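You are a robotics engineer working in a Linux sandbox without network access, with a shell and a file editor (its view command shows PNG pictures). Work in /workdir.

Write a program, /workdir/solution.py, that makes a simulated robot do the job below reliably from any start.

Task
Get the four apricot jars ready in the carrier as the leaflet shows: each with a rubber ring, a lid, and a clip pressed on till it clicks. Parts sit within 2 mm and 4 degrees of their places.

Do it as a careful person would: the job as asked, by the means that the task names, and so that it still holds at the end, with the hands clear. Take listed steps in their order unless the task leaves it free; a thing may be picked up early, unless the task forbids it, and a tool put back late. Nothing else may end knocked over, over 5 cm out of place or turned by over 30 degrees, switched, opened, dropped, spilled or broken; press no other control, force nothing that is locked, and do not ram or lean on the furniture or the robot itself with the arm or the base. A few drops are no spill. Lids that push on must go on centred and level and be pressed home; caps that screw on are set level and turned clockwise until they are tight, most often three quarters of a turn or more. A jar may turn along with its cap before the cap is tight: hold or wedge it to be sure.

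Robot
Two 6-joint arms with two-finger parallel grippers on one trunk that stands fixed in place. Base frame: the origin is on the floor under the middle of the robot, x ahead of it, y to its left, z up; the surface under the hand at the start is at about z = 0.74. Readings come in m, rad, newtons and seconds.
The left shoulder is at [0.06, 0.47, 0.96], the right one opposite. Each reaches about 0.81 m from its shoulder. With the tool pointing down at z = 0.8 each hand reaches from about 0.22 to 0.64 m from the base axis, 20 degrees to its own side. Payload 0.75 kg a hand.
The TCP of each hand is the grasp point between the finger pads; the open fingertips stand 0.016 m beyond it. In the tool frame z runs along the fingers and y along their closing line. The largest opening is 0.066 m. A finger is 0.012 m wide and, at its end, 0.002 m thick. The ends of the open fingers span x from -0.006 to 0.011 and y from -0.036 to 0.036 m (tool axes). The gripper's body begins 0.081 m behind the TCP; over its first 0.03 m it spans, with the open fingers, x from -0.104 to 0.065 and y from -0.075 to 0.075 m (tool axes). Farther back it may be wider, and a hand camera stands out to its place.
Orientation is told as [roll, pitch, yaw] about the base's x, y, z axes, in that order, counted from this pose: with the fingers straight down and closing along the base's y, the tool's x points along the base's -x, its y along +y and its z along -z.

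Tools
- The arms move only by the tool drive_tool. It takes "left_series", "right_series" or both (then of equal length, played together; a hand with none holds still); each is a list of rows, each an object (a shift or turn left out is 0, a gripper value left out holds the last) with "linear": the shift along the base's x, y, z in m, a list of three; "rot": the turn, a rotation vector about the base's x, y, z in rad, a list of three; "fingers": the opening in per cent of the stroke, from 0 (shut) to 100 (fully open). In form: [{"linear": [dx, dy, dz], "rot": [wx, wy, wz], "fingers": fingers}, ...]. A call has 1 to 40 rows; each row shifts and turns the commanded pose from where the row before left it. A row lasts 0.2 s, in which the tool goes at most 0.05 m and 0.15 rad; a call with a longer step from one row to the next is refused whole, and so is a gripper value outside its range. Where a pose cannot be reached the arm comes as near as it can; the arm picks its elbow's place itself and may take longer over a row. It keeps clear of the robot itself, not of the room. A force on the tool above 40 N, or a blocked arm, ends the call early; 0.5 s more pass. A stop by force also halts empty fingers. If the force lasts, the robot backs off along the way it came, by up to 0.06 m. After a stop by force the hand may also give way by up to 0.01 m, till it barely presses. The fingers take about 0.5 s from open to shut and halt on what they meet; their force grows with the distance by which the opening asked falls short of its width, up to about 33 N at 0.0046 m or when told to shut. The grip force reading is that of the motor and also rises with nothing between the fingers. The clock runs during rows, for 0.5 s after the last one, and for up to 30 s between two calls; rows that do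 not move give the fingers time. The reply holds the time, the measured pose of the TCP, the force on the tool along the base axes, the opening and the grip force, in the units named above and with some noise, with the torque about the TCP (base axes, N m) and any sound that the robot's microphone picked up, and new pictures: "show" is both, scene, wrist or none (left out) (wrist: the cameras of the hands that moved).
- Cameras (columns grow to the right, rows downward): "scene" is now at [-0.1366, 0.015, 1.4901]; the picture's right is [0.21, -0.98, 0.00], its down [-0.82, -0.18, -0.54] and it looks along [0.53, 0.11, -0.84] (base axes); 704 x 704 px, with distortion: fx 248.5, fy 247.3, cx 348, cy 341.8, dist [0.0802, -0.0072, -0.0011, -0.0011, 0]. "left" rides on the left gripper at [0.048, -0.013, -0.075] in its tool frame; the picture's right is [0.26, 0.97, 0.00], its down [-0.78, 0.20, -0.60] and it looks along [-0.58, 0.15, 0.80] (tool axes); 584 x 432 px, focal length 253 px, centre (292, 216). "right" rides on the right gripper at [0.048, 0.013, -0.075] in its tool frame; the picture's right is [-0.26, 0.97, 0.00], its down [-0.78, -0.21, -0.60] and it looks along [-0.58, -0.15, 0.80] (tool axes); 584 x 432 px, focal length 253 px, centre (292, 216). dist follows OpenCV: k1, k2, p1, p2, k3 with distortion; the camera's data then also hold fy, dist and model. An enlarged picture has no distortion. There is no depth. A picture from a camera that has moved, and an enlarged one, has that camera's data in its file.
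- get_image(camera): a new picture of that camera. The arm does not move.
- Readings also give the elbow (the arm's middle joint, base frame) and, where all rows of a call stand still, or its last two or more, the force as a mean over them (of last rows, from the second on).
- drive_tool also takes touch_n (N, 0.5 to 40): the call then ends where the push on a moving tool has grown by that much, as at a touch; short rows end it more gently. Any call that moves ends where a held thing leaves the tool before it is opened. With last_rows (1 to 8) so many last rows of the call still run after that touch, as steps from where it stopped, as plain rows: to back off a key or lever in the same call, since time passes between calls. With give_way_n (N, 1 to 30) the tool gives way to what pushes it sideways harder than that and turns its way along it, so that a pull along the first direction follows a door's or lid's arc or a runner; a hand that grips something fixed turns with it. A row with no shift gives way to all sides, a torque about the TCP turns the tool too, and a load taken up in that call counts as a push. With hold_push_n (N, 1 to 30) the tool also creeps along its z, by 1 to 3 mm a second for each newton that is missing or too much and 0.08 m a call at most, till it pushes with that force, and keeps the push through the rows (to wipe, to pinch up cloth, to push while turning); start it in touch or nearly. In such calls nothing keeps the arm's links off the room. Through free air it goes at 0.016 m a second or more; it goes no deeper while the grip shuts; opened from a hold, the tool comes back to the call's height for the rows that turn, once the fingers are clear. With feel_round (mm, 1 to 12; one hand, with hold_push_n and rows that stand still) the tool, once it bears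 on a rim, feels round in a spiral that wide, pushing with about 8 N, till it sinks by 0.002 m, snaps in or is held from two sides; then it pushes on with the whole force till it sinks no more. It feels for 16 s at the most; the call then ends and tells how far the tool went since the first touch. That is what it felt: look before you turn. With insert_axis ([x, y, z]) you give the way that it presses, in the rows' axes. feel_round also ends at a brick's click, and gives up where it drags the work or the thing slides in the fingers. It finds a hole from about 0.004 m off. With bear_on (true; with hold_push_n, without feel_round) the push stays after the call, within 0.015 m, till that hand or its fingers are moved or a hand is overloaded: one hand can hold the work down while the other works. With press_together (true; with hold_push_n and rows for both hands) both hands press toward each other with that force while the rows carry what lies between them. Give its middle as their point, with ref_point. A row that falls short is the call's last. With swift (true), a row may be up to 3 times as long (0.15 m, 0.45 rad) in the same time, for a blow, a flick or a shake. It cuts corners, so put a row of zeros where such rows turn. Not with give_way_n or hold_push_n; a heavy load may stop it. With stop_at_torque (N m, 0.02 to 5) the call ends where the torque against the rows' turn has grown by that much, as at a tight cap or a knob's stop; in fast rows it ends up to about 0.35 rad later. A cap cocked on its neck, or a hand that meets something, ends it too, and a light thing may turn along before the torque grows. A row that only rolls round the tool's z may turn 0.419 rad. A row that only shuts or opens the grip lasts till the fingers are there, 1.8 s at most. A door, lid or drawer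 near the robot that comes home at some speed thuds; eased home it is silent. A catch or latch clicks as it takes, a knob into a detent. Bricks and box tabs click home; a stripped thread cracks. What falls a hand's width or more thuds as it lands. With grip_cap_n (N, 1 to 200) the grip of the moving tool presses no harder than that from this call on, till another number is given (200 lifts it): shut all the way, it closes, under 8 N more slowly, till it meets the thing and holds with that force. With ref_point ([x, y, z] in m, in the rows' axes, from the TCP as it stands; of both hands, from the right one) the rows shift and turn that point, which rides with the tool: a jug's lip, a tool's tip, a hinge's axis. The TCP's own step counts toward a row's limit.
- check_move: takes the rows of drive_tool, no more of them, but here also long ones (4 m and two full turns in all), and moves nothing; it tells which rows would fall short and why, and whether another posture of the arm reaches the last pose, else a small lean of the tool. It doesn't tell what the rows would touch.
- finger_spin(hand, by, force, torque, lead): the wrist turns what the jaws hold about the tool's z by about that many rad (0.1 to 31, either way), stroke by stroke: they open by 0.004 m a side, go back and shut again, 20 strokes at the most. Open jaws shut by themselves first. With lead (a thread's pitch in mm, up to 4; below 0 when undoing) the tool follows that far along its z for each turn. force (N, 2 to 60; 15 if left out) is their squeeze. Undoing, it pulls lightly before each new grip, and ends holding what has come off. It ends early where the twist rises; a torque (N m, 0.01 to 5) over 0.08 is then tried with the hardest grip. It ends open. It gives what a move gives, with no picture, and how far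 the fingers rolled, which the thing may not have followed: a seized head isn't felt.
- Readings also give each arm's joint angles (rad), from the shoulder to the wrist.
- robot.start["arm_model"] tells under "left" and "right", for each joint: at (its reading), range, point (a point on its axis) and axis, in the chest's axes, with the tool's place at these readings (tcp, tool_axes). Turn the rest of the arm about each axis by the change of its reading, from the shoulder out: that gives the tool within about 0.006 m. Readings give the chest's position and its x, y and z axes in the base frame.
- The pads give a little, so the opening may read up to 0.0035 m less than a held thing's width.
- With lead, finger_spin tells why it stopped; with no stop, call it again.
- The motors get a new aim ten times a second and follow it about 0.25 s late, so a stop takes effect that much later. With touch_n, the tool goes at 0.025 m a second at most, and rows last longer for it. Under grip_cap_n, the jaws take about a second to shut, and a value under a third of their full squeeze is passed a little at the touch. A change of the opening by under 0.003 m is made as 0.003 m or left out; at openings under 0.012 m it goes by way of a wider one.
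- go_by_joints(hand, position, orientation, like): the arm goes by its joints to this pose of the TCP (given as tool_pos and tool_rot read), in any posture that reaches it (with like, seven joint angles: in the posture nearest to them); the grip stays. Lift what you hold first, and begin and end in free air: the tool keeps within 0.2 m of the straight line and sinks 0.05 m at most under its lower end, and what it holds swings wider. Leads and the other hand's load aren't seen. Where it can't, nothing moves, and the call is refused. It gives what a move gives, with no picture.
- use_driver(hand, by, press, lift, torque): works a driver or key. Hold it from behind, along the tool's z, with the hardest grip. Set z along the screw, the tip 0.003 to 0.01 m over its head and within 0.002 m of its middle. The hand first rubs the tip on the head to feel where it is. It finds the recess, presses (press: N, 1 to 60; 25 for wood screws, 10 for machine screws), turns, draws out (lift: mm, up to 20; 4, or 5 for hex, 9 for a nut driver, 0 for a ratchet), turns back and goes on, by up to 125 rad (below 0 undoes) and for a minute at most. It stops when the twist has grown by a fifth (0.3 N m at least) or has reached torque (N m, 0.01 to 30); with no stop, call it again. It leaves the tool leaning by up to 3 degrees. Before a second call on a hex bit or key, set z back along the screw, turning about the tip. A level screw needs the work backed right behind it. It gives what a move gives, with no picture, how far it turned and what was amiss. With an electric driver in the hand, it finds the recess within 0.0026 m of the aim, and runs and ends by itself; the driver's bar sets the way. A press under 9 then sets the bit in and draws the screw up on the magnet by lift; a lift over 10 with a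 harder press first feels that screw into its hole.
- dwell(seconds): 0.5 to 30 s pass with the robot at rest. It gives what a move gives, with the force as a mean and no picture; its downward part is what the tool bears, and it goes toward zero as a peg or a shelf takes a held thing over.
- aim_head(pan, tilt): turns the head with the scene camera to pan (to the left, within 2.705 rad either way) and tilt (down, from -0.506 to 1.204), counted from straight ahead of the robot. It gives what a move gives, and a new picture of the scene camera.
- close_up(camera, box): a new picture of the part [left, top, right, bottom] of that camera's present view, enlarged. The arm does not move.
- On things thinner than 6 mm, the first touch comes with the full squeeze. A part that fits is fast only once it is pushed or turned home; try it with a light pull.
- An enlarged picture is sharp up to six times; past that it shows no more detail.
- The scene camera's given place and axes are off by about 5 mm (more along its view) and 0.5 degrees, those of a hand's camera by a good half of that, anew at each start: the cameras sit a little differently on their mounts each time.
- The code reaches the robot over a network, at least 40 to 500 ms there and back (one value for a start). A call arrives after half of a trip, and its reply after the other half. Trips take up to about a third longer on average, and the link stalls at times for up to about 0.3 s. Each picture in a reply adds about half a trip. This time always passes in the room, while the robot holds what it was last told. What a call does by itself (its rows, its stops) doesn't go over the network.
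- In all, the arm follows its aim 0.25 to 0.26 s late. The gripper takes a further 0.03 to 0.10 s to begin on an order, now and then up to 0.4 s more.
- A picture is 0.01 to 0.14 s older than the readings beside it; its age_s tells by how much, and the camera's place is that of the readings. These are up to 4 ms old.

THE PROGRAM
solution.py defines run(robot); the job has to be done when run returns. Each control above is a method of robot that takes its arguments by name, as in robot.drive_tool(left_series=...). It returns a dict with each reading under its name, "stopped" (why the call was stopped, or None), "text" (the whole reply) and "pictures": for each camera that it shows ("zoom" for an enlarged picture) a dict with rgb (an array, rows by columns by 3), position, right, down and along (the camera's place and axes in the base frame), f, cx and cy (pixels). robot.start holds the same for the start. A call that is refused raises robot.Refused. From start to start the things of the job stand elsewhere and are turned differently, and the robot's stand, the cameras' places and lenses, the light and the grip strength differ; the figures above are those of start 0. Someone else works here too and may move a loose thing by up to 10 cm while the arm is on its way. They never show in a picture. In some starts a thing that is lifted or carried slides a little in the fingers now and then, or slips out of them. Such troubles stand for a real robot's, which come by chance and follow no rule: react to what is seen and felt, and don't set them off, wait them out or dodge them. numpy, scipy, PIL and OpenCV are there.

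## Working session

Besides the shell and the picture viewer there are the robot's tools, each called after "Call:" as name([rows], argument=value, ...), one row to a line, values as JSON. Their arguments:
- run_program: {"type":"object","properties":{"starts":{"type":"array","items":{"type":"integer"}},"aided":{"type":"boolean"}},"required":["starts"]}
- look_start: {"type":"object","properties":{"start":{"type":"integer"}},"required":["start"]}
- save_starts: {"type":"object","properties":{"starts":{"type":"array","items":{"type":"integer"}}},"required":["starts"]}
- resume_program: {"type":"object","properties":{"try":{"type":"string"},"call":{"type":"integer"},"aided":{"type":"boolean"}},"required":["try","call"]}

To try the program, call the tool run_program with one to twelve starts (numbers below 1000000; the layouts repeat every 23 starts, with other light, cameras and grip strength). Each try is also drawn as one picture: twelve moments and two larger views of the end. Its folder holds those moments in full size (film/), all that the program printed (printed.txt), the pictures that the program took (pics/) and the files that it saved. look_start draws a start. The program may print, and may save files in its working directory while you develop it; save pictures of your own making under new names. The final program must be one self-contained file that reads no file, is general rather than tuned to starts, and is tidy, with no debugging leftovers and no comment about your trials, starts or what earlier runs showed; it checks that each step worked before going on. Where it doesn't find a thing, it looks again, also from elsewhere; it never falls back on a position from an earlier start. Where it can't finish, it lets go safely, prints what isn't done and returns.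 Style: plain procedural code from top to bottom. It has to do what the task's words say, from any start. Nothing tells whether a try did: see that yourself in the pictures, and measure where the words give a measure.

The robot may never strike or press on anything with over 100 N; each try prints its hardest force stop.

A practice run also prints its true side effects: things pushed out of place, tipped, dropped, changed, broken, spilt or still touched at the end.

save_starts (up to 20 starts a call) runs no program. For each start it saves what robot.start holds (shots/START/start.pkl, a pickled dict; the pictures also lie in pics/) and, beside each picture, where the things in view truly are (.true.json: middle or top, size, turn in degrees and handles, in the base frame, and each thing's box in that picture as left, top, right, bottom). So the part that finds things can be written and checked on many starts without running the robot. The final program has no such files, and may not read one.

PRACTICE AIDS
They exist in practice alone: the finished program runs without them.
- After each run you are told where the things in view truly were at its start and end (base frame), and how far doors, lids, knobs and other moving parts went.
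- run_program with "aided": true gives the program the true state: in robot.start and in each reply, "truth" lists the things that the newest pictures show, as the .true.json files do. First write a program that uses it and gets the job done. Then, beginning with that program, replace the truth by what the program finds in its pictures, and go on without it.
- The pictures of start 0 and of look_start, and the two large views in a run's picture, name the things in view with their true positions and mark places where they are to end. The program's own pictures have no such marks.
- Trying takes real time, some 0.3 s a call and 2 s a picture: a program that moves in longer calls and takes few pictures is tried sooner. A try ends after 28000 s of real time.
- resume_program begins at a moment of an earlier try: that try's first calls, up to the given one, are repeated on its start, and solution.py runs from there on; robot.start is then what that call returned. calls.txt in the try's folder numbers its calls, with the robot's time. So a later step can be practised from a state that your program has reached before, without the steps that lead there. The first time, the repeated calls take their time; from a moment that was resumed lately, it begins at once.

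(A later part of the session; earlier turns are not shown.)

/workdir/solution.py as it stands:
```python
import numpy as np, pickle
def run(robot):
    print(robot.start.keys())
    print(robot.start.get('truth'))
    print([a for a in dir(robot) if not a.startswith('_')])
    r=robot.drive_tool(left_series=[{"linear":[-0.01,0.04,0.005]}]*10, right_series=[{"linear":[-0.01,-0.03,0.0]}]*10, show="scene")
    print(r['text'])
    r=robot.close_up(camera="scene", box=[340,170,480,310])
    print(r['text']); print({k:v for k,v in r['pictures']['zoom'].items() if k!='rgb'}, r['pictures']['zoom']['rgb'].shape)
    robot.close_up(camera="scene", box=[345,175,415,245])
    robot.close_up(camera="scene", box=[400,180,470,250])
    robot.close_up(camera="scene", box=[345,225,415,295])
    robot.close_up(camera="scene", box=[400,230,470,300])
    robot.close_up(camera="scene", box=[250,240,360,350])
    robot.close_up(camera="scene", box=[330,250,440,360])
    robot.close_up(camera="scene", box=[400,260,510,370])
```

View /workdir/runs/003_start0/film.png

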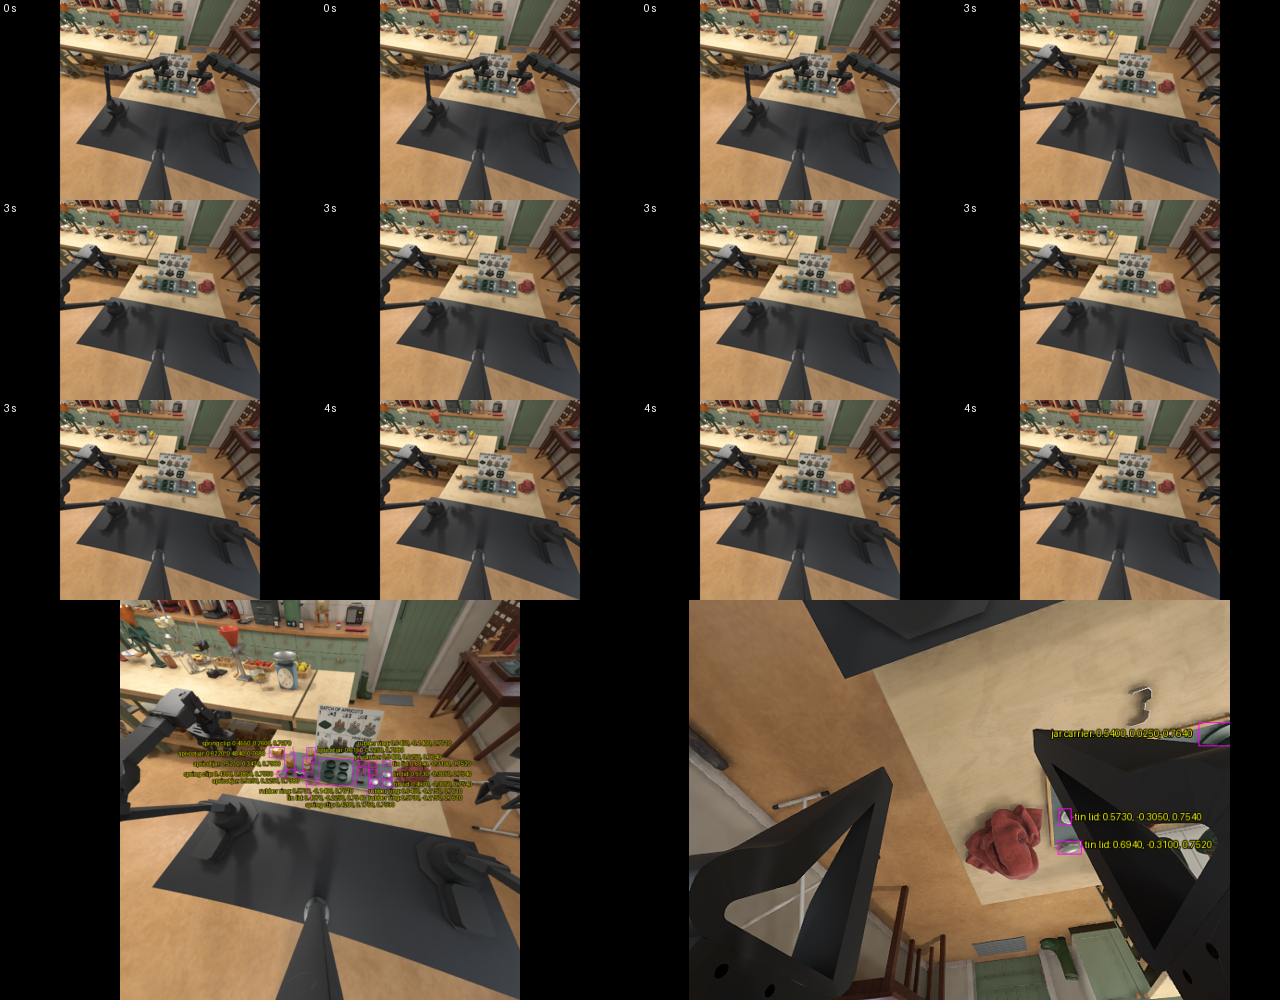

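View /workdir/runs/003_start0/pics/002_zoom.png

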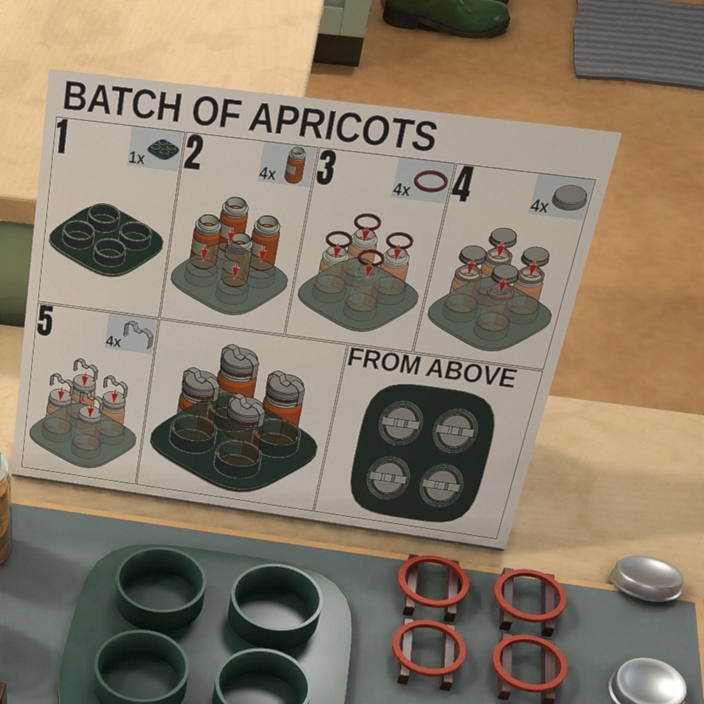

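View /workdir/runs/003_start0/pics/007_zoom.png

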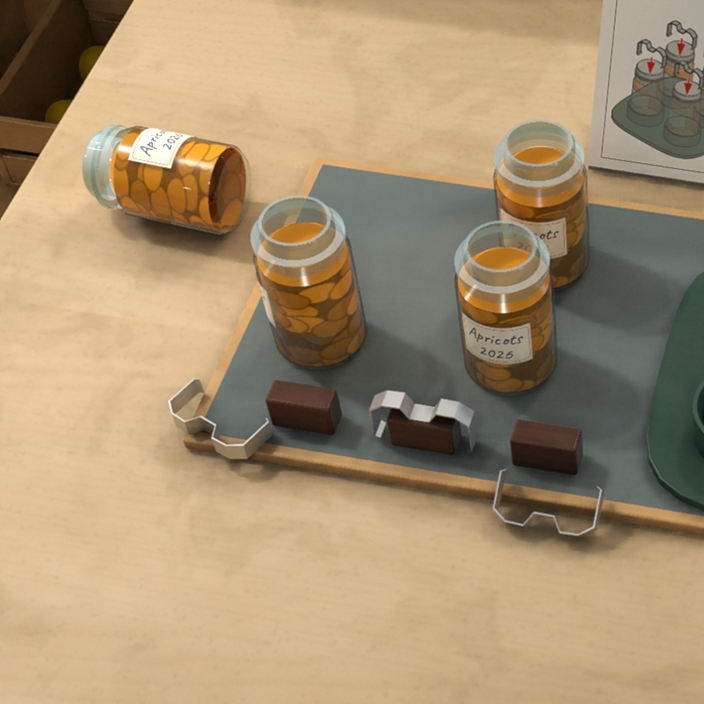

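View /workdir/runs/003_start0/pics/008_zoom.png

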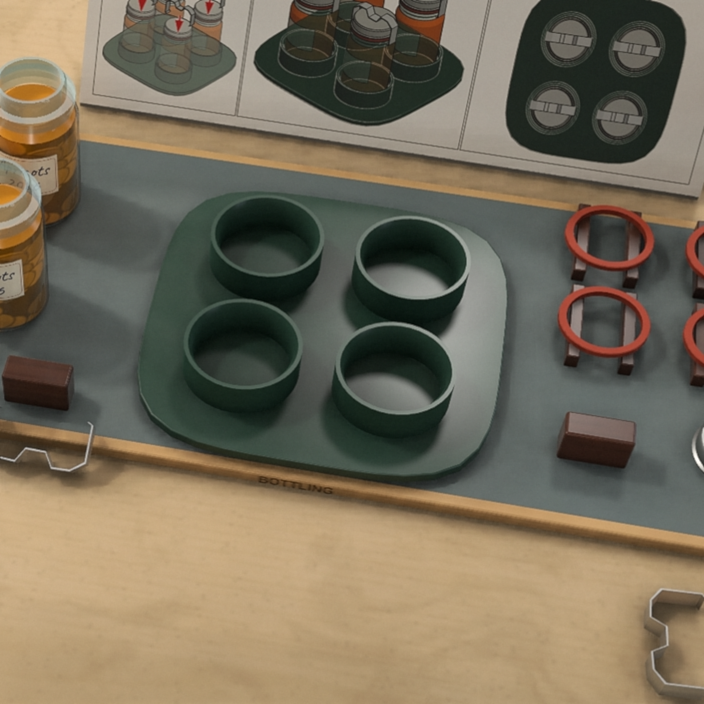

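View /workdir/runs/003_start0/pics/009_zoom.png

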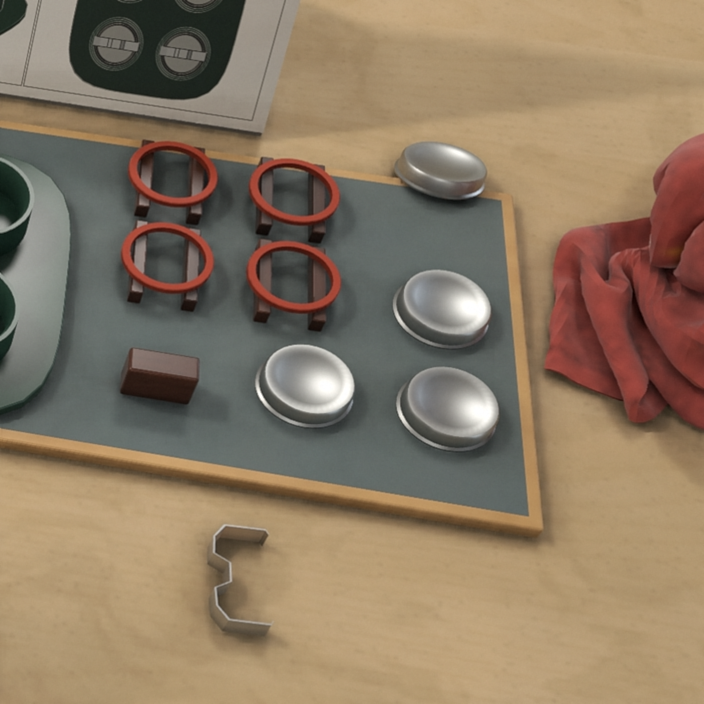

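Call:
look_start(start=19)

```text
time_s: 0.0
left_tool_pos: [0.3789, 0.1743, 0.9851]
left_tool_rot: [0.012, 0.01, -0.002]
left_wrist_force: [-0.9, 0.2, 0.6]
left_ft_torque: [0.0, -0.04, 0.0]
left_opening: 0.066
left_finger_force: 0.0
left_joint angles: [0.749, 0.286, 0.0, 1.44, 0.0, 1.433, 0.745]
left_elbow: [0.164, 0.3742, 1.2311]
right_tool_pos: [0.3762, -0.1783, 0.9962]
right_tool_rot: [-0.009, 0.012, 0.003]
right_wrist_force: [0.6, -0.6, 0.6]
right_ft_torque: [-0.03, 0.04, 0.01]
right_opening: 0.066
right_finger_force: 0.0
right_joint angles: [0.744, 0.264, 0.0, 1.436, 0.003, 1.457, 0.738]
right_elbow: [0.16, -0.378, 1.2339]
chest position: [0.0001, -0.0, 0.9599]
chest axes: [[1.0, 0.0004, 0.0], [-0.0004, 1.0, 0.0], [0.0, 0.0, 1.0]]
head pan, tilt: [0.136, 0.696]
pictures: runs/004_start19/pics/000_scene.png, runs/004_start19/pics/000_right.png, runs/004_start19/pics/000_left.png
```

```bash
cd /workdir; python3 -c "
from PIL import Image
ims=[Image.open(f'runs/003_start0/pics/00{i}_zoom.png') for i in (3,4,5,6)]
print([i.size for i in ims])
W=Image.new('RGB',(1408,1408))
for k,i in enumerate(ims): W.paste(i.resize((704,704)),((k%2)*704,(k//2)*704))
W.save('/tmp/a.png')
"; cat runs/003_start0/pics/003_zoom.json
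```

```text
[(704, 704), (704, 704), (704, 704), (704, 704)]
{"position": [-0.1367, 0.015, 1.4901], "right": [0.2089, -0.9779, 0.0], "down": [-0.8202, -0.1752, -0.5445], "along": [0.5325, 0.1137, -0.8387], "f": 2541.6, "cx": 29.7, "cy": 1668.5, "age_s": 0.027}
```

View /tmp/a.png

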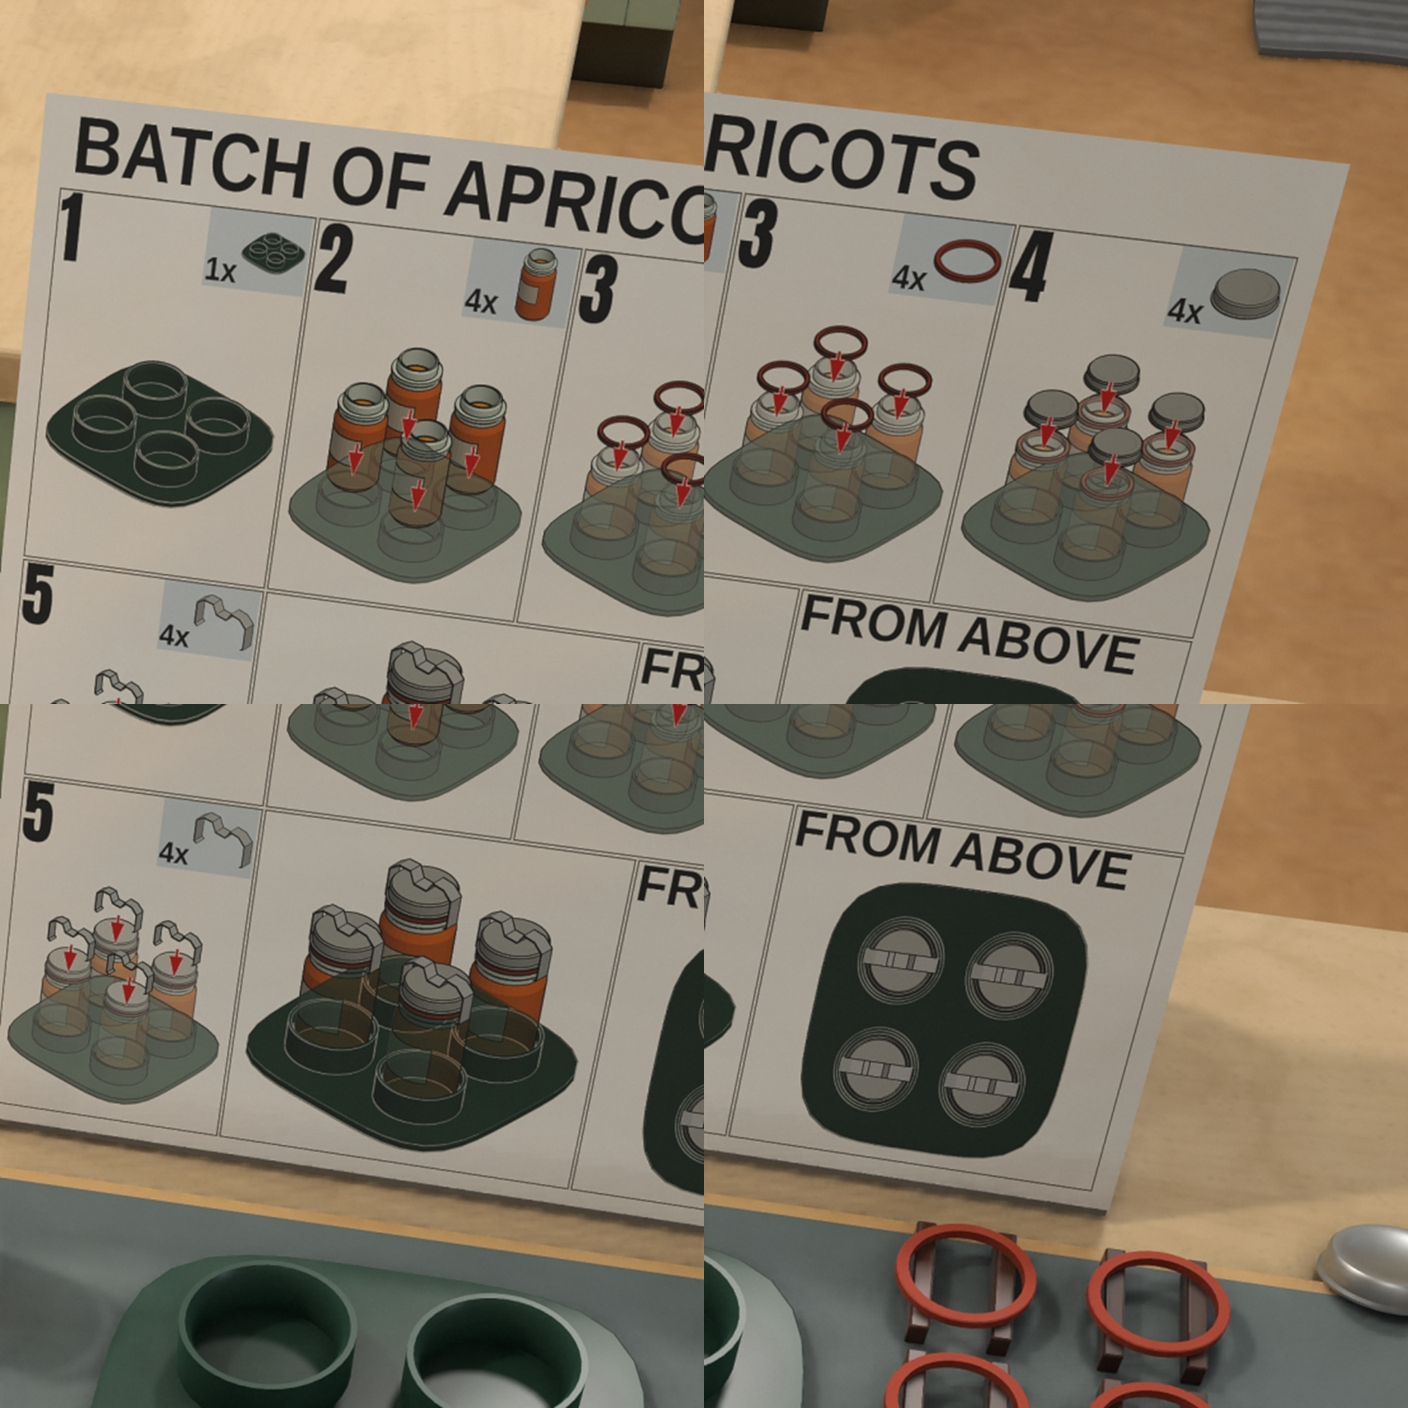

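```bash
cd /workdir; python3 -c "
from PIL import Image
import pickle, json, numpy as np
tiles=[]
for s in range(24):
    d=pickle.load(open(f'shots/{s}/start.pkl','rb'))
    th=json.load(open(f'shots/{s}/pics/000_scene.true.json'))['things']
    c=[t for t in th if t['name']=='jar carrier']
    p=d['pictures']['scene']
    print(s,d['head pan, tilt'],p['position'],p['f'],p['fy'],p['cx'],p['cy'],p['dist'],d['pictures']['left']['f'],d['pictures']['right']['f'],d['left_tool_pos'],d['right_tool_pos'], d['chest position'])
    b=c[0]['box'] if c else [350,300,350,300]
    x,y=(b[0]+b[2])//2,(b[1]+b[3])//2
    tiles.append(Image.fromarray(p['rgb']).crop((x-180,y-110,x+180,y+90)))
W=Image.new('RGB',(360*4,200*6))
for k,t in enumerate(tiles): W.paste(t,((k%4)*360,(k//4)*200))
W.save('/tmp/a.png')
"
```

```text
0 [0.211, 0.995] [-0.1366  0.015   1.4901] 248.5 247.3 348.0 341.8 [ 0.0802 -0.0072 -0.0011 -0.0011  0.    ] 253.3 253.3 [0.3426, 0.0822, 1.0163] [0.3068, -0.1754, 1.0708] [-0.0, -0.0001, 0.96]
1 [-0.08, 0.721] [-0.1206 -0.007   1.512 ] 338.1 336.5 348.0 341.8 [ 0.0802 -0.0072 -0.0011 -0.0011  0.    ] 253.3 253.3 [0.3504, 0.0313, 0.962] [0.3426, -0.2391, 1.0505] [0.0001, 0.0001, 0.96]
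2 [0.017, 0.923] [-1.2850e-01  1.3000e-03  1.4926e+00] 341.9 340.2 348.0 341.8 [ 0.0802 -0.0072 -0.0011 -0.0011  0.    ] 253.3 253.3 [0.3449, 0.0693, 1.0095] [0.3457, -0.2342, 1.0735] [-0.0001, 0.0, 0.9599]
3 [0.127, 0.791] [-0.1241  0.0105  1.5061] 314.1 312.6 348.0 341.8 [ 0.0802 -0.0072 -0.0011 -0.0011  0.    ] 253.3 253.3 [0.2822, 0.0611, 1.0504] [0.348, -0.2306, 1.0246] [-0.0001, -0.0001, 0.9599]
4 [0.113, 1.026] [-0.1376  0.0079  1.4879] 279.2 277.9 348.0 341.8 [ 0.0802 -0.0072 -0.0011 -0.0011  0.    ] 253.3 253.3 [0.3493, 0.0402, 0.9623] [0.3684, -0.2977, 1.072] [-0.0, 0.0, 0.9601]
5 [0.105, 0.866] [-0.1278  0.0083  1.5   ] 279.4 278.1 348.0 341.8 [ 0.0802 -0.0072 -0.0011 -0.0011  0.    ] 253.3 253.3 [0.2812, 0.0636, 1.0617] [0.3834, -0.2466, 1.0336] [-0.0, 0.0, 0.9601]
6 [0.016, 0.819] [-1.2480e-01  1.3000e-03  1.5038e+00] 353.7 352.0 348.0 341.8 [ 0.0802 -0.0072 -0.0011 -0.0011  0.    ] 253.3 253.3 [0.2846, 0.0475, 1.0444] [0.3041, -0.1796, 1.0651] [0.0001, 0.0001, 0.9599]
7 [0.058, 0.826] [-0.1253  0.0046  1.5032] 295.1 293.7 348.0 341.8 [ 0.0802 -0.0072 -0.0011 -0.0011  0.    ] 253.3 253.3 [0.3349, 0.1107, 0.9963] [0.3768, -0.3012, 1.0276] [-0.0003, 0.0, 0.9598]
8 [0.012, 0.922] [-1.3060e-01  9.0000e-04  1.4957e+00] 353.1 351.4 348.0 341.8 [ 0.0802 -0.0072 -0.0011 -0.0011  0.    ] 253.3 253.3 [0.3499, 0.0395, 1.002] [0.3279, -0.2583, 1.0819] [0.0001, 0.0, 0.9599]
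9 [0.206, 0.867] [-0.1292  0.0163  1.4997] 274.7 273.3 348.0 341.8 [ 0.0802 -0.0072 -0.0011 -0.0011  0.    ] 253.3 253.3 [0.3881, 0.1526, 0.9633] [0.4215, -0.2329, 1.0007] [0.0001, -0.0001, 0.9598]
10 [0.066, 0.703] [-0.1197  0.0059  1.5136] 313.5 311.9 348.0 341.8 [ 0.0802 -0.0072 -0.0011 -0.0011  0.    ] 253.3 253.3 [0.3389, 0.0962, 1.0304] [0.4157, -0.3288, 1.0733] [0.0, -0.0, 0.9598]
11 [0.012, 0.806] [-1.2430e-01  1.0000e-03  1.5047e+00] 346.8 345.1 348.0 341.8 [ 0.0802 -0.0072 -0.0011 -0.0011  0.    ] 253.3 253.3 [0.3421, 0.086, 1.0251] [0.3582, -0.2145, 1.0037] [0.0001, 0.0001, 0.9601]
12 [0.026, 0.89] [-0.1288  0.0021  1.498 ] 317.2 315.7 348.0 341.8 [ 0.0802 -0.0072 -0.0011 -0.0011  0.    ] 253.3 253.3 [0.2757, 0.086, 1.0765] [0.3776, -0.1763, 0.9959] [0.0001, -0.0001, 0.9601]
13 [0.01, 0.789] [-1.2330e-01  8.0000e-04  1.5062e+00] 348.0 346.3 348.0 341.8 [ 0.0802 -0.0072 -0.0011 -0.0011  0.    ] 253.3 253.3 [0.3449, 0.0712, 0.9632] [0.425, -0.2534, 0.987] [0.0001, -0.0, 0.96]
14 [-0.052, 0.848] [-0.1265 -0.0043  1.5013] 341.1 339.4 348.0 341.8 [ 0.0802 -0.0072 -0.0011 -0.0011  0.    ] 253.3 253.3 [0.2872, 0.0219, 1.0561] [0.3501, -0.3173, 1.078] [0.0002, 0.0001, 0.96]
15 [0.098, 0.738] [-0.1214  0.0084  1.5106] 294.4 293.0 348.0 341.8 [ 0.0802 -0.0072 -0.0011 -0.0011  0.    ] 253.3 253.3 [0.3519, 0.0087, 0.9955] [0.3936, -0.3783, 1.0381] [0.0, -0.0001, 0.9601]
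16 [0.188, 0.934] [-0.1327  0.0142  1.4947] 248.4 247.2 348.0 341.8 [ 0.0802 -0.0072 -0.0011 -0.0011  0.    ] 253.3 253.3 [0.3514, 0.0115, 0.9619] [0.3851, -0.2834, 0.9934] [0.0001, 0.0001, 0.9599]
17 [0.159, 0.965] [-0.1341  0.0117  1.4923] 337.5 335.9 348.0 341.8 [ 0.0802 -0.0072 -0.0011 -0.0011  0.    ] 253.3 253.3 [0.3479, 0.052, 0.9969] [0.3852, -0.2459, 1.0123] [-0.0, -0.0001, 0.9602]
18 [0.131, 0.993] [-0.1356  0.0095  1.4903] 266.4 265.1 348.0 341.8 [ 0.0802 -0.0072 -0.0011 -0.0011  0.    ] 253.3 253.3 [0.2859, 0.0367, 1.0556] [0.3662, -0.2861, 1.0871] [-0.0001, 0.0, 0.96]
19 [0.136, 0.696] [-0.12    0.0119  1.5142] 283.4 282.1 348.0 341.8 [ 0.0802 -0.0072 -0.0011 -0.0011  0.    ] 253.3 253.3 [0.3789, 0.1743, 0.9851] [0.3762, -0.1783, 0.9962] [0.0001, -0.0, 0.9599]
20 [0.017, 1.035] [-1.3780e-01  1.2000e-03  1.4872e+00] 264.2 262.9 348.0 341.8 [ 0.0802 -0.0072 -0.0011 -0.0011  0.    ] 253.3 253.3 [0.3515, -0.0043, 0.9614] [0.32, -0.3695, 1.0342] [0.0, -0.0, 0.9602]
21 [-0.052, 0.918] [-0.1304 -0.0041  1.4959] 318.6 317.1 348.0 341.8 [ 0.0802 -0.0072 -0.0011 -0.0011  0.    ] 253.3 253.3 [0.3497, 0.0377, 0.9826] [0.3818, -0.3452, 1.0906] [-0.0001, -0.0, 0.96]
22 [0.047, 0.874] [-0.1278  0.0038  1.4994] 309.1 307.7 348.0 341.8 [ 0.0802 -0.0072 -0.0011 -0.0011  0.    ] 253.3 253.3 [0.3398, 0.0929, 1.0246] [0.3689, -0.1941, 0.9981] [0.0001, -0.0, 0.96]
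23 [0.077, 0.995] [-0.1353  0.0055  1.4902] 245.2 244.0 348.0 341.8 [ 0.0802 -0.0072 -0.0011 -0.0011  0.    ] 253.3 253.3 [0.2785, 0.0756, 1.0746] [0.3516, -0.2254, 1.0674] [-0.0001, -0.0, 0.9599]
```

View /tmp/a.png

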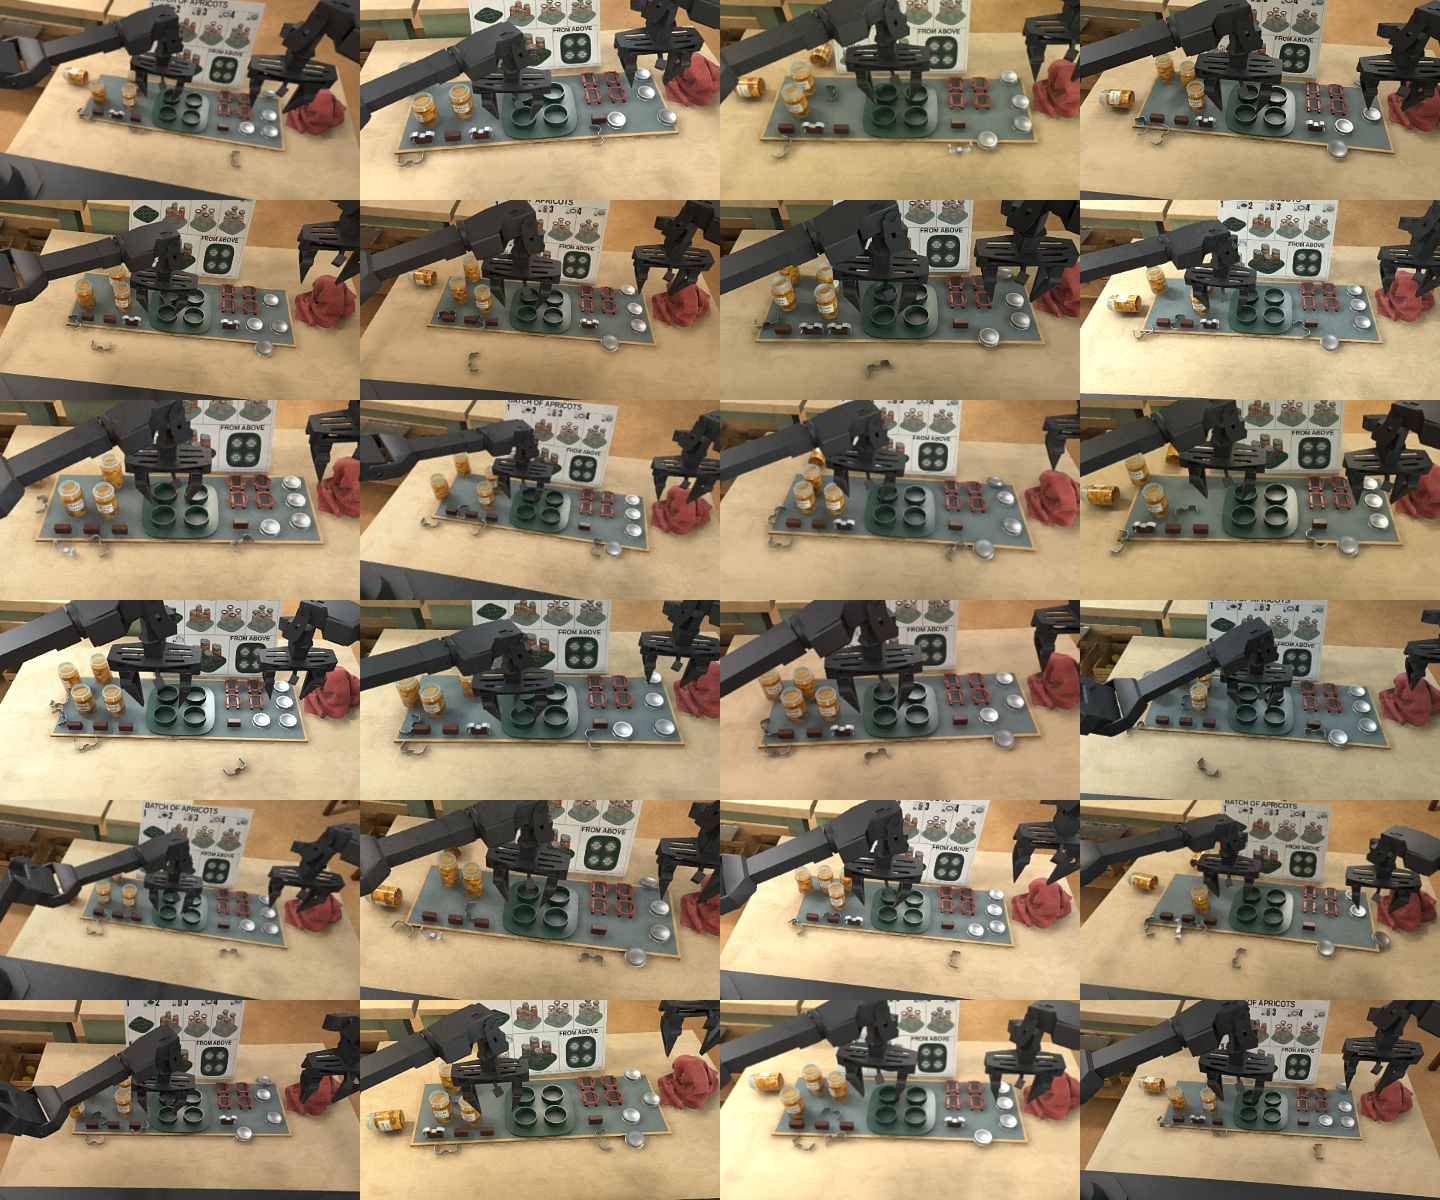

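View /workdir/runs/004_start19/pics/000_left.png

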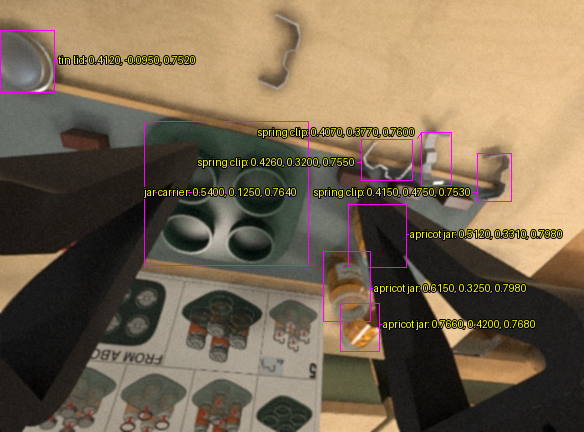

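```bash
mkdir -p /workdir/dev && cd /workdir/dev && cat > kin0.py <<'EOF'
import numpy as np, pickle
from scipy.spatial.transform import Rotation as Rot
d=pickle.load(open('../shots/0/start.pkl','rb'))
def fk(m,q):
    R=np.eye(3);t=np.zeros(3)
    pts=[];axs=[]
    for i in range(7):
        a=np.array(m['axis'][i]);p=np.array(m['point'][i])
        pts.append(R@p+t);axs.append(R@a)
        if np.linalg.norm(a)<.5: continue
        Ri=Rot.from_rotvec(a/np.linalg.norm(a)*(q[i]-m['at'][i])).as_matrix()
        t=t+R@(p-Ri@p);R=R@Ri
    return R@np.array(m['tcp'])+t,R@np.array(m['tool_axes']).T,np.array(pts),np.array(axs)
np.set_printoptions(precision=4,suppress=True)
for s in (0,1,5):
  d=pickle.load(open(f'../shots/{s}/start.pkl','rb'))
  for h in ('left','right'):
    m=d['arm_model'][h]
    p,R,pts,axs=fk(m,[0,0,0,np.pi/2,0,0,0])
    print(h,p);print(R);print(np.hstack([pts,axs]))
EOF
python3 kin0.py
```

```text
left [0.6192 0.47   0.3003]
[[ 0.001  -0.0001  1.    ]
 [-0.0008  1.      0.    ]
 [-1.     -0.0009  0.0011]]
[[ 0.06    0.47   -0.048   0.      0.     -1.    ]
 [ 0.06    0.47    0.      0.      1.      0.    ]
 [ 0.06    0.47    0.      0.      0.      0.    ]
 [ 0.1196  0.47    0.3     0.      1.      0.    ]
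 [ 0.3196  0.47    0.3    -1.     -0.     -0.0002]
 [ 0.4195  0.47    0.3    -0.      1.      0.    ]
 [ 0.5242  0.4699  0.3001 -1.     -0.     -0.0003]]
right [ 0.6193 -0.47    0.3001]
[[ 0.0009 -0.      1.    ]
 [ 0.0008  1.      0.0001]
 [-1.      0.0008  0.0009]]
[[ 0.06   -0.47   -0.0481  0.      0.      1.    ]
 [ 0.06   -0.47    0.     -0.      1.      0.    ]
 [ 0.06   -0.47    0.      0.      0.      0.    ]
 [ 0.1196 -0.4699  0.3    -0.      1.     -0.    ]
 [ 0.3195 -0.47    0.3     1.      0.0001  0.    ]
 [ 0.4196 -0.4699  0.3    -0.      1.      0.    ]
 [ 0.5243 -0.47    0.3     1.      0.0001  0.0001]]
left [0.6193 0.47   0.3001]
[[ 0.0009 -0.      1.    ]
 [-0.0009  1.     -0.    ]
 [-1.     -0.0009  0.0008]]
[[ 0.06    0.47   -0.0481  0.      0.     -1.    ]
 [ 0.06    0.47    0.     -0.      1.      0.    ]
 [ 0.06    0.47    0.      0.      0.      0.    ]
 [ 0.1196  0.47    0.3    -0.      1.      0.    ]
 [ 0.3196  0.47    0.3001 -1.     -0.     -0.0001]
 [ 0.4196  0.47    0.3001 -0.      1.     -0.0001]
 [ 0.5243  0.4701  0.3001 -1.      0.     -0.    ]]
right [ 0.6194 -0.47    0.3002]
[[ 0.0007  0.0001  1.    ]
 [ 0.0008  1.     -0.0001]
 [-1.      0.0008  0.0008]]
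[[ 0.06   -0.47   -0.048   0.      0.      1.    ]
 [ 0.06   -0.47    0.      0.0001  1.      0.    ]
 [ 0.06   -0.47    0.      0.      0.      0.    ]
 [ 0.1195 -0.47    0.3     0.0001  1.     -0.    ]
 [ 0.3196 -0.47    0.3     1.     -0.0001  0.0001]
 [ 0.4196 -0.47    0.3001  0.0001  1.     -0.    ]
 [ 0.5244 -0.47    0.3001  1.     -0.0001  0.    ]]
left [0.6192 0.47   0.3001]
[[ 0.0008  0.      1.    ]
 [-0.0008  1.     -0.    ]
 [-1.     -0.0008  0.0008]]
[[ 0.06    0.47   -0.048   0.      0.     -1.    ]
 [ 0.06    0.47   -0.      0.      1.      0.    ]
 [ 0.06    0.47    0.      0.      0.      0.    ]
 [ 0.1196  0.47    0.3     0.      1.      0.    ]
 [ 0.3195  0.47    0.3    -1.      0.      0.    ]
 [ 0.4195  0.47    0.3     0.      1.      0.    ]
 [ 0.5242  0.47    0.3    -1.      0.0001 -0.    ]]
right [ 0.6193 -0.47    0.3001]
[[ 0.0008  0.      1.    ]
 [ 0.0008  1.      0.    ]
 [-1.      0.0008  0.0009]]
[[ 0.06   -0.47   -0.0481  0.      0.      1.    ]
 [ 0.06   -0.47   -0.      0.      1.0001  0.    ]
 [ 0.06   -0.47   -0.      0.      0.      0.    ]
 [ 0.1196 -0.47    0.3     0.      1.0001 -0.    ]
 [ 0.3195 -0.47    0.3     1.      0.      0.0001]
 [ 0.4195 -0.47    0.3     0.      1.     -0.    ]
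 [ 0.5242 -0.47    0.3     1.      0.      0.0001]]
```

```bash
cd /workdir/dev && cat > base0.py <<'EOF'
import numpy as np, pickle, time, os
from scipy.spatial.transform import Rotation as Rot
np.set_printoptions(precision=4,suppress=True,linewidth=160)
R0=np.diag([-1.,1.,-1.])
SH={'left':np.array([.06,.47,.96]),'right':np.array([.06,-.47,.96])}
SG={'left':np.array([-1,1,1,-1,1,-1.]),'right':np.ones(6)}
RT=np.array([[0,0,1.],[0,1,0],[-1,0,0]])
LO=np.array([-3.054,-1.815,.035,-3.054,-1.832,-3.054]);HI=np.array([3.054,1.221,3.106,3.054,2.199,3.054])
def rx(a):c,s=np.cos(a),np.sin(a);return np.array([[1,0,0],[0,c,-s],[0,s,c]])
def ry(a):c,s=np.cos(a),np.sin(a);return np.array([[c,0,s],[0,1,0],[-s,0,c]])
def rz(a):c,s=np.cos(a),np.sin(a);return np.array([[c,-s,0],[s,c,0],[0,0,1]])
def rv(v):return Rot.from_rotvec(v).as_matrix()
def logr(R):return Rot.from_matrix(R).as_rotvec()
def unit(v):v=np.asarray(v,float);return v/np.linalg.norm(v)
def fk(h,q):
    A=rz(q[0])@ry(q[1]);e=SH[h]+A@[.05955,0,.3]
    B=A@ry(q[2]-np.pi/2);w=e+B@[.3,0,0]
    C=B@rx(q[3])@ry(q[4])@rx(q[5])
    return w+C@[.1997,0,0],C@RT
def ik(h,p,R,near=None):
    w=p-.1997*R[:,2]-SH[h]
    q0=np.arctan2(w[1],w[0]);r=np.hypot(w[0],w[1]);L1=np.hypot(.05955,.3);D=np.hypot(r,w[2])
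    if D>L1+.3: return None
    a=np.arccos((L1*L1+D*D-.09)/(2*L1*D));b=np.arccos((L1*L1+.09-D*D)/(2*L1*.3))
    e1=np.arctan2(w[2],r)+a;q1=np.arctan2(.3,.05955)-e1
    e2=e1-(np.pi-b);q2=-e2-q1+np.pi/2
    M=(rz(q0)@ry(-e2)).T@R@RT.T
    q4=np.arccos(np.clip(M[0,0],-1,1));q3=np.arctan2(M[1,0],-M[2,0]);q5=np.arctan2(M[0,1],M[0,2])
    wr=lambda x:(x+np.pi)%(2*np.pi)-np.pi
    s=[np.array([q0,q1,q2,q3,q4,q5]),np.array([q0,q1,q2,wr(q3+np.pi),-q4,wr(q5+np.pi)])]
    if near is None: return s[0]
    return min(s,key=lambda x:np.abs(x-near).sum())
def pose(r,h):
    return np.array(r[h+'_tool_pos']),Rot.from_euler('xyz',r[h+'_tool_rot']).as_matrix()@R0
def joints(r,h):
    return np.array(r[h+'_joint angles'])[[0,1,3,4,5,6]]*SG[h]
def rpy(R): return Rot.from_matrix(R@R0).as_euler('xyz')
def tool(az,tilt,roll=0.):
    "degrees; fingers lean by tilt toward azimuth az"
    a,t,r=np.radians([az,tilt,roll]);return rz(a)@ry(-t)@R0@rz(r)
class Rec:
    def __init__(s,robot):
        s.r=robot;s.log=[];s.npic=0;s.last=robot.start;s.keep('start',{},robot.start)
        s.cmd={h:pose(robot.start,h) for h in SH}
    def keep(s,name,kw,r):
        d={k:v for k,v in r.items() if k!='pictures'}
        if r.get('pictures'):
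            d['pictures']={c:{k:v for k,v in p.items() if k!='rgb'} for c,p in r['pictures'].items()};d['n']=s.npic;s.npic+=1
        d['call']=name;d['kw']=kw
        if hasattr(s,'cmd'): d['cmd']=dict(s.cmd)
        s.log.append(d)
        if 'left_tool_pos' in r: s.last=r
    def __call__(s,name,**kw):
        r=getattr(s.r,name)(**kw);s.keep(name,kw,r);return r
    def save(s): pickle.dump(s.log,open('log.pkl','wb'))
    def rows(s,h,p,R,step=.04,turn=.12,fingers=None):
        p0,R1=s.cmd[h];d=np.array(p)-p0;w=logr(R@R1.T)
        n=max(1,int(np.ceil(max(np.linalg.norm(d)/step,np.linalg.norm(w)/turn))))
        row={'linear':list(map(float,d/n)),'rot':list(map(float,w/n))}
        if fingers is not None: row['fingers']=fingers
        return [row]*n
    def move(s,h,p,R=None,step=.04,turn=.12,fingers=None,still=0,**kw):
        R=s.cmd[h][1] if R is None else R
        rows=s.rows(h,p,R,step,turn,fingers)+[{'linear':[0,0,0]}]*still
        s.cmd[h]=(np.array(p,float),R)
        while rows:
            k=kw if len(rows)<=40 else {a:b for a,b in kw.items() if a!='show'}
            r=s('drive_tool',**{h+'_series':rows[:40]},**k);rows=rows[40:]
            if r['stopped']: print('STOP',r['stopped']);break
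        return r
    def err(s,h):
        p,R=pose(s.last,h);return (p-s.cmd[h][0])*1000,np.degrees(logr(R@s.cmd[h][1].T))
def proj(c,P):
    d=np.asarray(P,float)-c['position'];x=d@c['right'];y=d@c['down'];z=d@c['along'];x=x/z;y=y/z
    if 'dist' in c:
        k1,k2,p1,p2,k3=c['dist'];r=x*x+y*y;g=1+k1*r+k2*r*r+k3*r**3
        x,y=x*g+2*p1*x*y+p2*(r+2*x*x),y*g+p1*(r+2*y*y)+2*p2*x*y
    return np.stack([c['f']*x+c['cx'],c.get('fy',c['f'])*y+c['cy']],-1)
EOF
cat > e1.py <<'EOF'
def run(robot):
    g=Rec(robot);print(os.getcwd(),os.listdir('.'))
    sc=robot.start['pictures']['scene']
    def zoom(P,half):
        u=proj(sc,P);return g('close_up',camera='scene',box=[float(u[0]-half),float(u[1]-half),float(u[0]+half),float(u[1]+half)])
    for h in SH:
        p,R=pose(robot.start,h);print(fk(h,joints(robot.start,h))[0],p,ik(h,p,R),joints(robot.start,h))
    g.move('right',[.25,-.45,1.05],R0);print(g.err('right'))
    P=np.array([.35,.1,1.05])
    # side view, front view, back view
    for R in (tool(0,0,0),tool(-90,0,0),tool(-90,60,0),tool(-90,90,0),tool(-90,90,90),tool(-90,90,-90)):
        print(ik('left',P,R))
        r=g.move('left',P,R);print(g.err('left'),joints(r,'left'))
        zoom(P-.08*R[:,2],70)
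    r=g.move('left',P,tool(-90,90,0),fingers=0,still=3,show='wrist');print(r['text'])
    zoom(P-.03*g.cmd['left'][1][:,2],30)
    r=g('get_image',camera='left');print(r.keys(),r['text'])
    r=g('close_up',camera='left',box=[240,170,340,270]);print(r['pictures']['zoom']['rgb'].shape)
    r=g('close_up',camera='left',box=[0,0,584,432]);print(r['pictures']['zoom']['rgb'].shape)
    r=g('close_up',camera='left',box=[200,170,400,270]);print(r['pictures']['zoom']['rgb'].shape)
    g.save()
EOF
cat base0.py e1.py > ../solution.py
```

```text
(no output)
```

Call:
run_program(starts=[0])

```text
start 0: the program ran to its end; ended at 24 s after 19 calls; force stops 0; side effects: none; picture: runs/005_start0/film.png
truly, at the start (base frame, m): jar carrier middle [0.54, 0.025, 0.764], turned -90.0 degrees; apricot jar middle [0.615, 0.225, 0.798], turned -90.0 degrees; rubber ring middle [0.645, -0.14, 0.761], turned -90.0 degrees; tin lid middle [0.694, -0.31, 0.752], turned 29.0 degrees; apricot jar middle [0.622, 0.484, 0.768], turned -4.0 degrees; rubber ring middle [0.645, -0.215, 0.761], turned -90.0 degrees; tin lid middle [0.573, -0.305, 0.754], turned -90.0 degrees; apricot jar middle [0.525, 0.225, 0.798], turned -90.0 degrees; rubber ring middle [0.573, -0.14, 0.761], turned -90.0 degrees; tin lid middle [0.497, -0.305, 0.754], turned -90.0 degrees; apricot jar middle [0.521, 0.347, 0.798], turned -167.0 degrees; rubber ring middle [0.573, -0.215, 0.761], turned -90.0 degrees; tin lid middle [0.497, -0.225, 0.754], turned -90.0 degrees; spring clip middle [0.42, 0.176, 0.753], turned -91.0 degrees; spring clip middle [0.455, 0.26, 0.767], turned -90.0 degrees; spring clip middle [0.439, 0.385, 0.755], turned -113.0 degrees
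truly, at the end (base frame, m): jar carrier middle [0.54, 0.025, 0.764], turned -90.0 degrees; apricot jar middle [0.615, 0.225, 0.798], turned -90.0 degrees; rubber ring middle [0.645, -0.14, 0.761], turned -90.0 degrees; tin lid middle [0.694, -0.31, 0.752], turned 29.0 degrees; apricot jar middle [0.622, 0.484, 0.768], turned -4.0 degrees; rubber ring middle [0.645, -0.215, 0.761], turned -90.0 degrees; tin lid middle [0.573, -0.305, 0.754], turned -90.0 degrees; apricot jar middle [0.525, 0.225, 0.798], turned -90.0 degrees; rubber ring middle [0.573, -0.14, 0.761], turned -90.0 degrees; tin lid middle [0.497, -0.305, 0.754], turned -90.0 degrees; apricot jar middle [0.521, 0.347, 0.798], turned -167.0 degrees; rubber ring middle [0.573, -0.215, 0.761], turned -90.0 degrees; tin lid middle [0.497, -0.225, 0.754], turned -90.0 degrees; spring clip middle [0.42, 0.176, 0.753], turned -91.0 degrees; spring clip middle [0.455, 0.26, 0.767], turned -90.0 degrees; spring clip middle [0.439, 0.385, 0.755], turned -113.0 degrees
/workdir/runs/005_start0 ['.link', 'solution.py', 'printed.txt', 'pics']
[0.3427 0.0821 1.0161] [0.3426 0.0822 1.0163] [-0.9408  0.448   1.0849 -0.0006  1.6265 -0.9368] [-0.941  0.449  1.084 -0.     1.627 -0.935]
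[ 0.3066 -0.1753  1.0713] [ 0.3068 -0.1754  1.0708] [ 0.8739  0.0953  1.4171 -0.0008  1.6441  0.8718] [0.874 0.094 1.417 0.    1.644 0.871]
(array([2.6, 1.3, 5.3]), array([ 0.4012, -0.1142,  0.115 ]))
[-0.906   0.4029  1.044   0.      1.6947 -0.906 ]
(array([  1. ,  -0.9, -10.9]), array([ 1.0886,  0.8021, -0.0076])) [-0.906  0.424  1.047 -0.     1.695 -0.904]
[-0.906   0.4029  1.044   0.      1.6947  0.6648]
(array([-0.9,  0. , -0.1]), array([0.3993, 1.8911, 0.1095])) [-0.899  0.424  1.012 -0.021  1.731  0.668]
[-0.5968  0.0371  1.9011 -1.1839  0.8843  1.6339]
(array([ 1.2, -1.8, -3.3]), array([ 0.6343,  1.2186, -1.4014])) [-0.592  0.063  1.874 -1.168  0.92   1.62 ]
[-0.531   0.1684  2.1134 -1.9368  1.177   2.3556]
(array([-0.7, -1.3,  5.7]), array([ 0.0023, -0.0114, -1.2722])) [-0.529  0.166  2.091 -1.908  1.185  2.323]
[-0.531   0.1684  2.1134 -1.9368  1.177  -2.3568]
(array([-1.5, -0.3,  0. ]), array([ 2.0724, 47.2029, -1.0627])) [-0.525  0.168  2.093 -1.883  1.178  3.063]
[-0.531   0.1684  2.1134 -1.9368  1.177   0.7848]
(array([ 3.7, -0.9, -0.3]), array([-0.1471, 46.9893,  1.7297])) [-0.536  0.162  2.115 -1.951  1.147 -0.033]
time_s: 23.5
left_tool_pos: [0.3488, 0.0997, 1.0545]
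left_tool_rot: [-1.586, -0.747, 0.005]
left_wrist_force: [-4.4, 1.7, 0.5]
left_mean force: [-4.55, 1.99, 0.64]
left_ft_torque: [0.07, 0.02, 0.14]
left_opening: 0.0
left_finger_force: 25.6
left_joint angles: [0.532, 0.164, 0.0, 2.11, 1.937, 1.187, -1.527]
left_elbow: [0.153, 0.415, 1.2458]
right_tool_pos: [0.2503, -0.4491, 1.0535]
right_tool_rot: [0.014, 0.004, 0.002]
right_wrist_force: [2.0, 0.0, 1.0]
right_mean force: [1.37, 0.59, 0.53]
right_ft_torque: [-0.03, -0.05, 0.01]
right_opening: 0.0659
right_finger_force: 0.2
right_joint angles: [0.094, -0.557, 0.0, 2.103, 0.014, 1.597, 0.094]
right_elbow: [-0.047, -0.4799, 1.2458]
left joints allow a turn about the tool's z of: [1.396, -4.538]
chest position: [-0.0, -0.0001, 0.96]
chest axes: [[1.0, 0.0, 0.0], [0.0, 1.0, 0.0], [0.0, 0.0, 1.0]]
head pan, tilt: [0.211, 0.995]
dict_keys(['stopped', 'text', 'taken', 'pictures']) taken
(432, 584, 3)
(432, 584, 3)
(432, 584, 3)
```

```bash
cd /workdir; ls runs/005_start0/pics | grep png; cat > dev/mont.py <<'EOF'
import sys
from PIL import Image, ImageDraw
def mont(files,out='/tmp/a.png',cols=3,w=470,label=True):
    ims=[Image.open(f).convert('RGB') if isinstance(f,str) else Image.fromarray(f) for f in files]
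    ims=[i.resize((w,int(i.size[1]*w/i.size[0])),Image.LANCZOS) for i in ims]
    hs=[max(i.size[1] for i in ims[k:k+cols]) for k in range(0,len(ims),cols)]
    W=Image.new('RGB',(w*min(cols,len(ims)),sum(hs)));D=ImageDraw.Draw(W)
    for k,i in enumerate(ims):
        xy=((k%cols)*w,sum(hs[:k//cols]));W.paste(i,xy)
        if label: D.text((xy[0]+3,xy[1]+2),files[k].split('/')[-1] if isinstance(files[k],str) else str(k),fill=(255,255,0))
    W.save(out)
if __name__=='__main__':
    mont(sys.argv[3:],cols=int(sys.argv[1]),w=int(sys.argv[2]))
EOF
python3 dev/mont.py 3 470 runs/005_start0/pics/00[1-9]*.png
```

```text
000_left.png
000_right.png
000_scene.png
003_zoom.png
006_zoom.png
008_zoom.png
010_zoom.png
013_zoom.png
016_zoom.png
017_left.png
018_zoom.png
019_left.png
020_zoom.png
021_zoom.png
022_zoom.png
```

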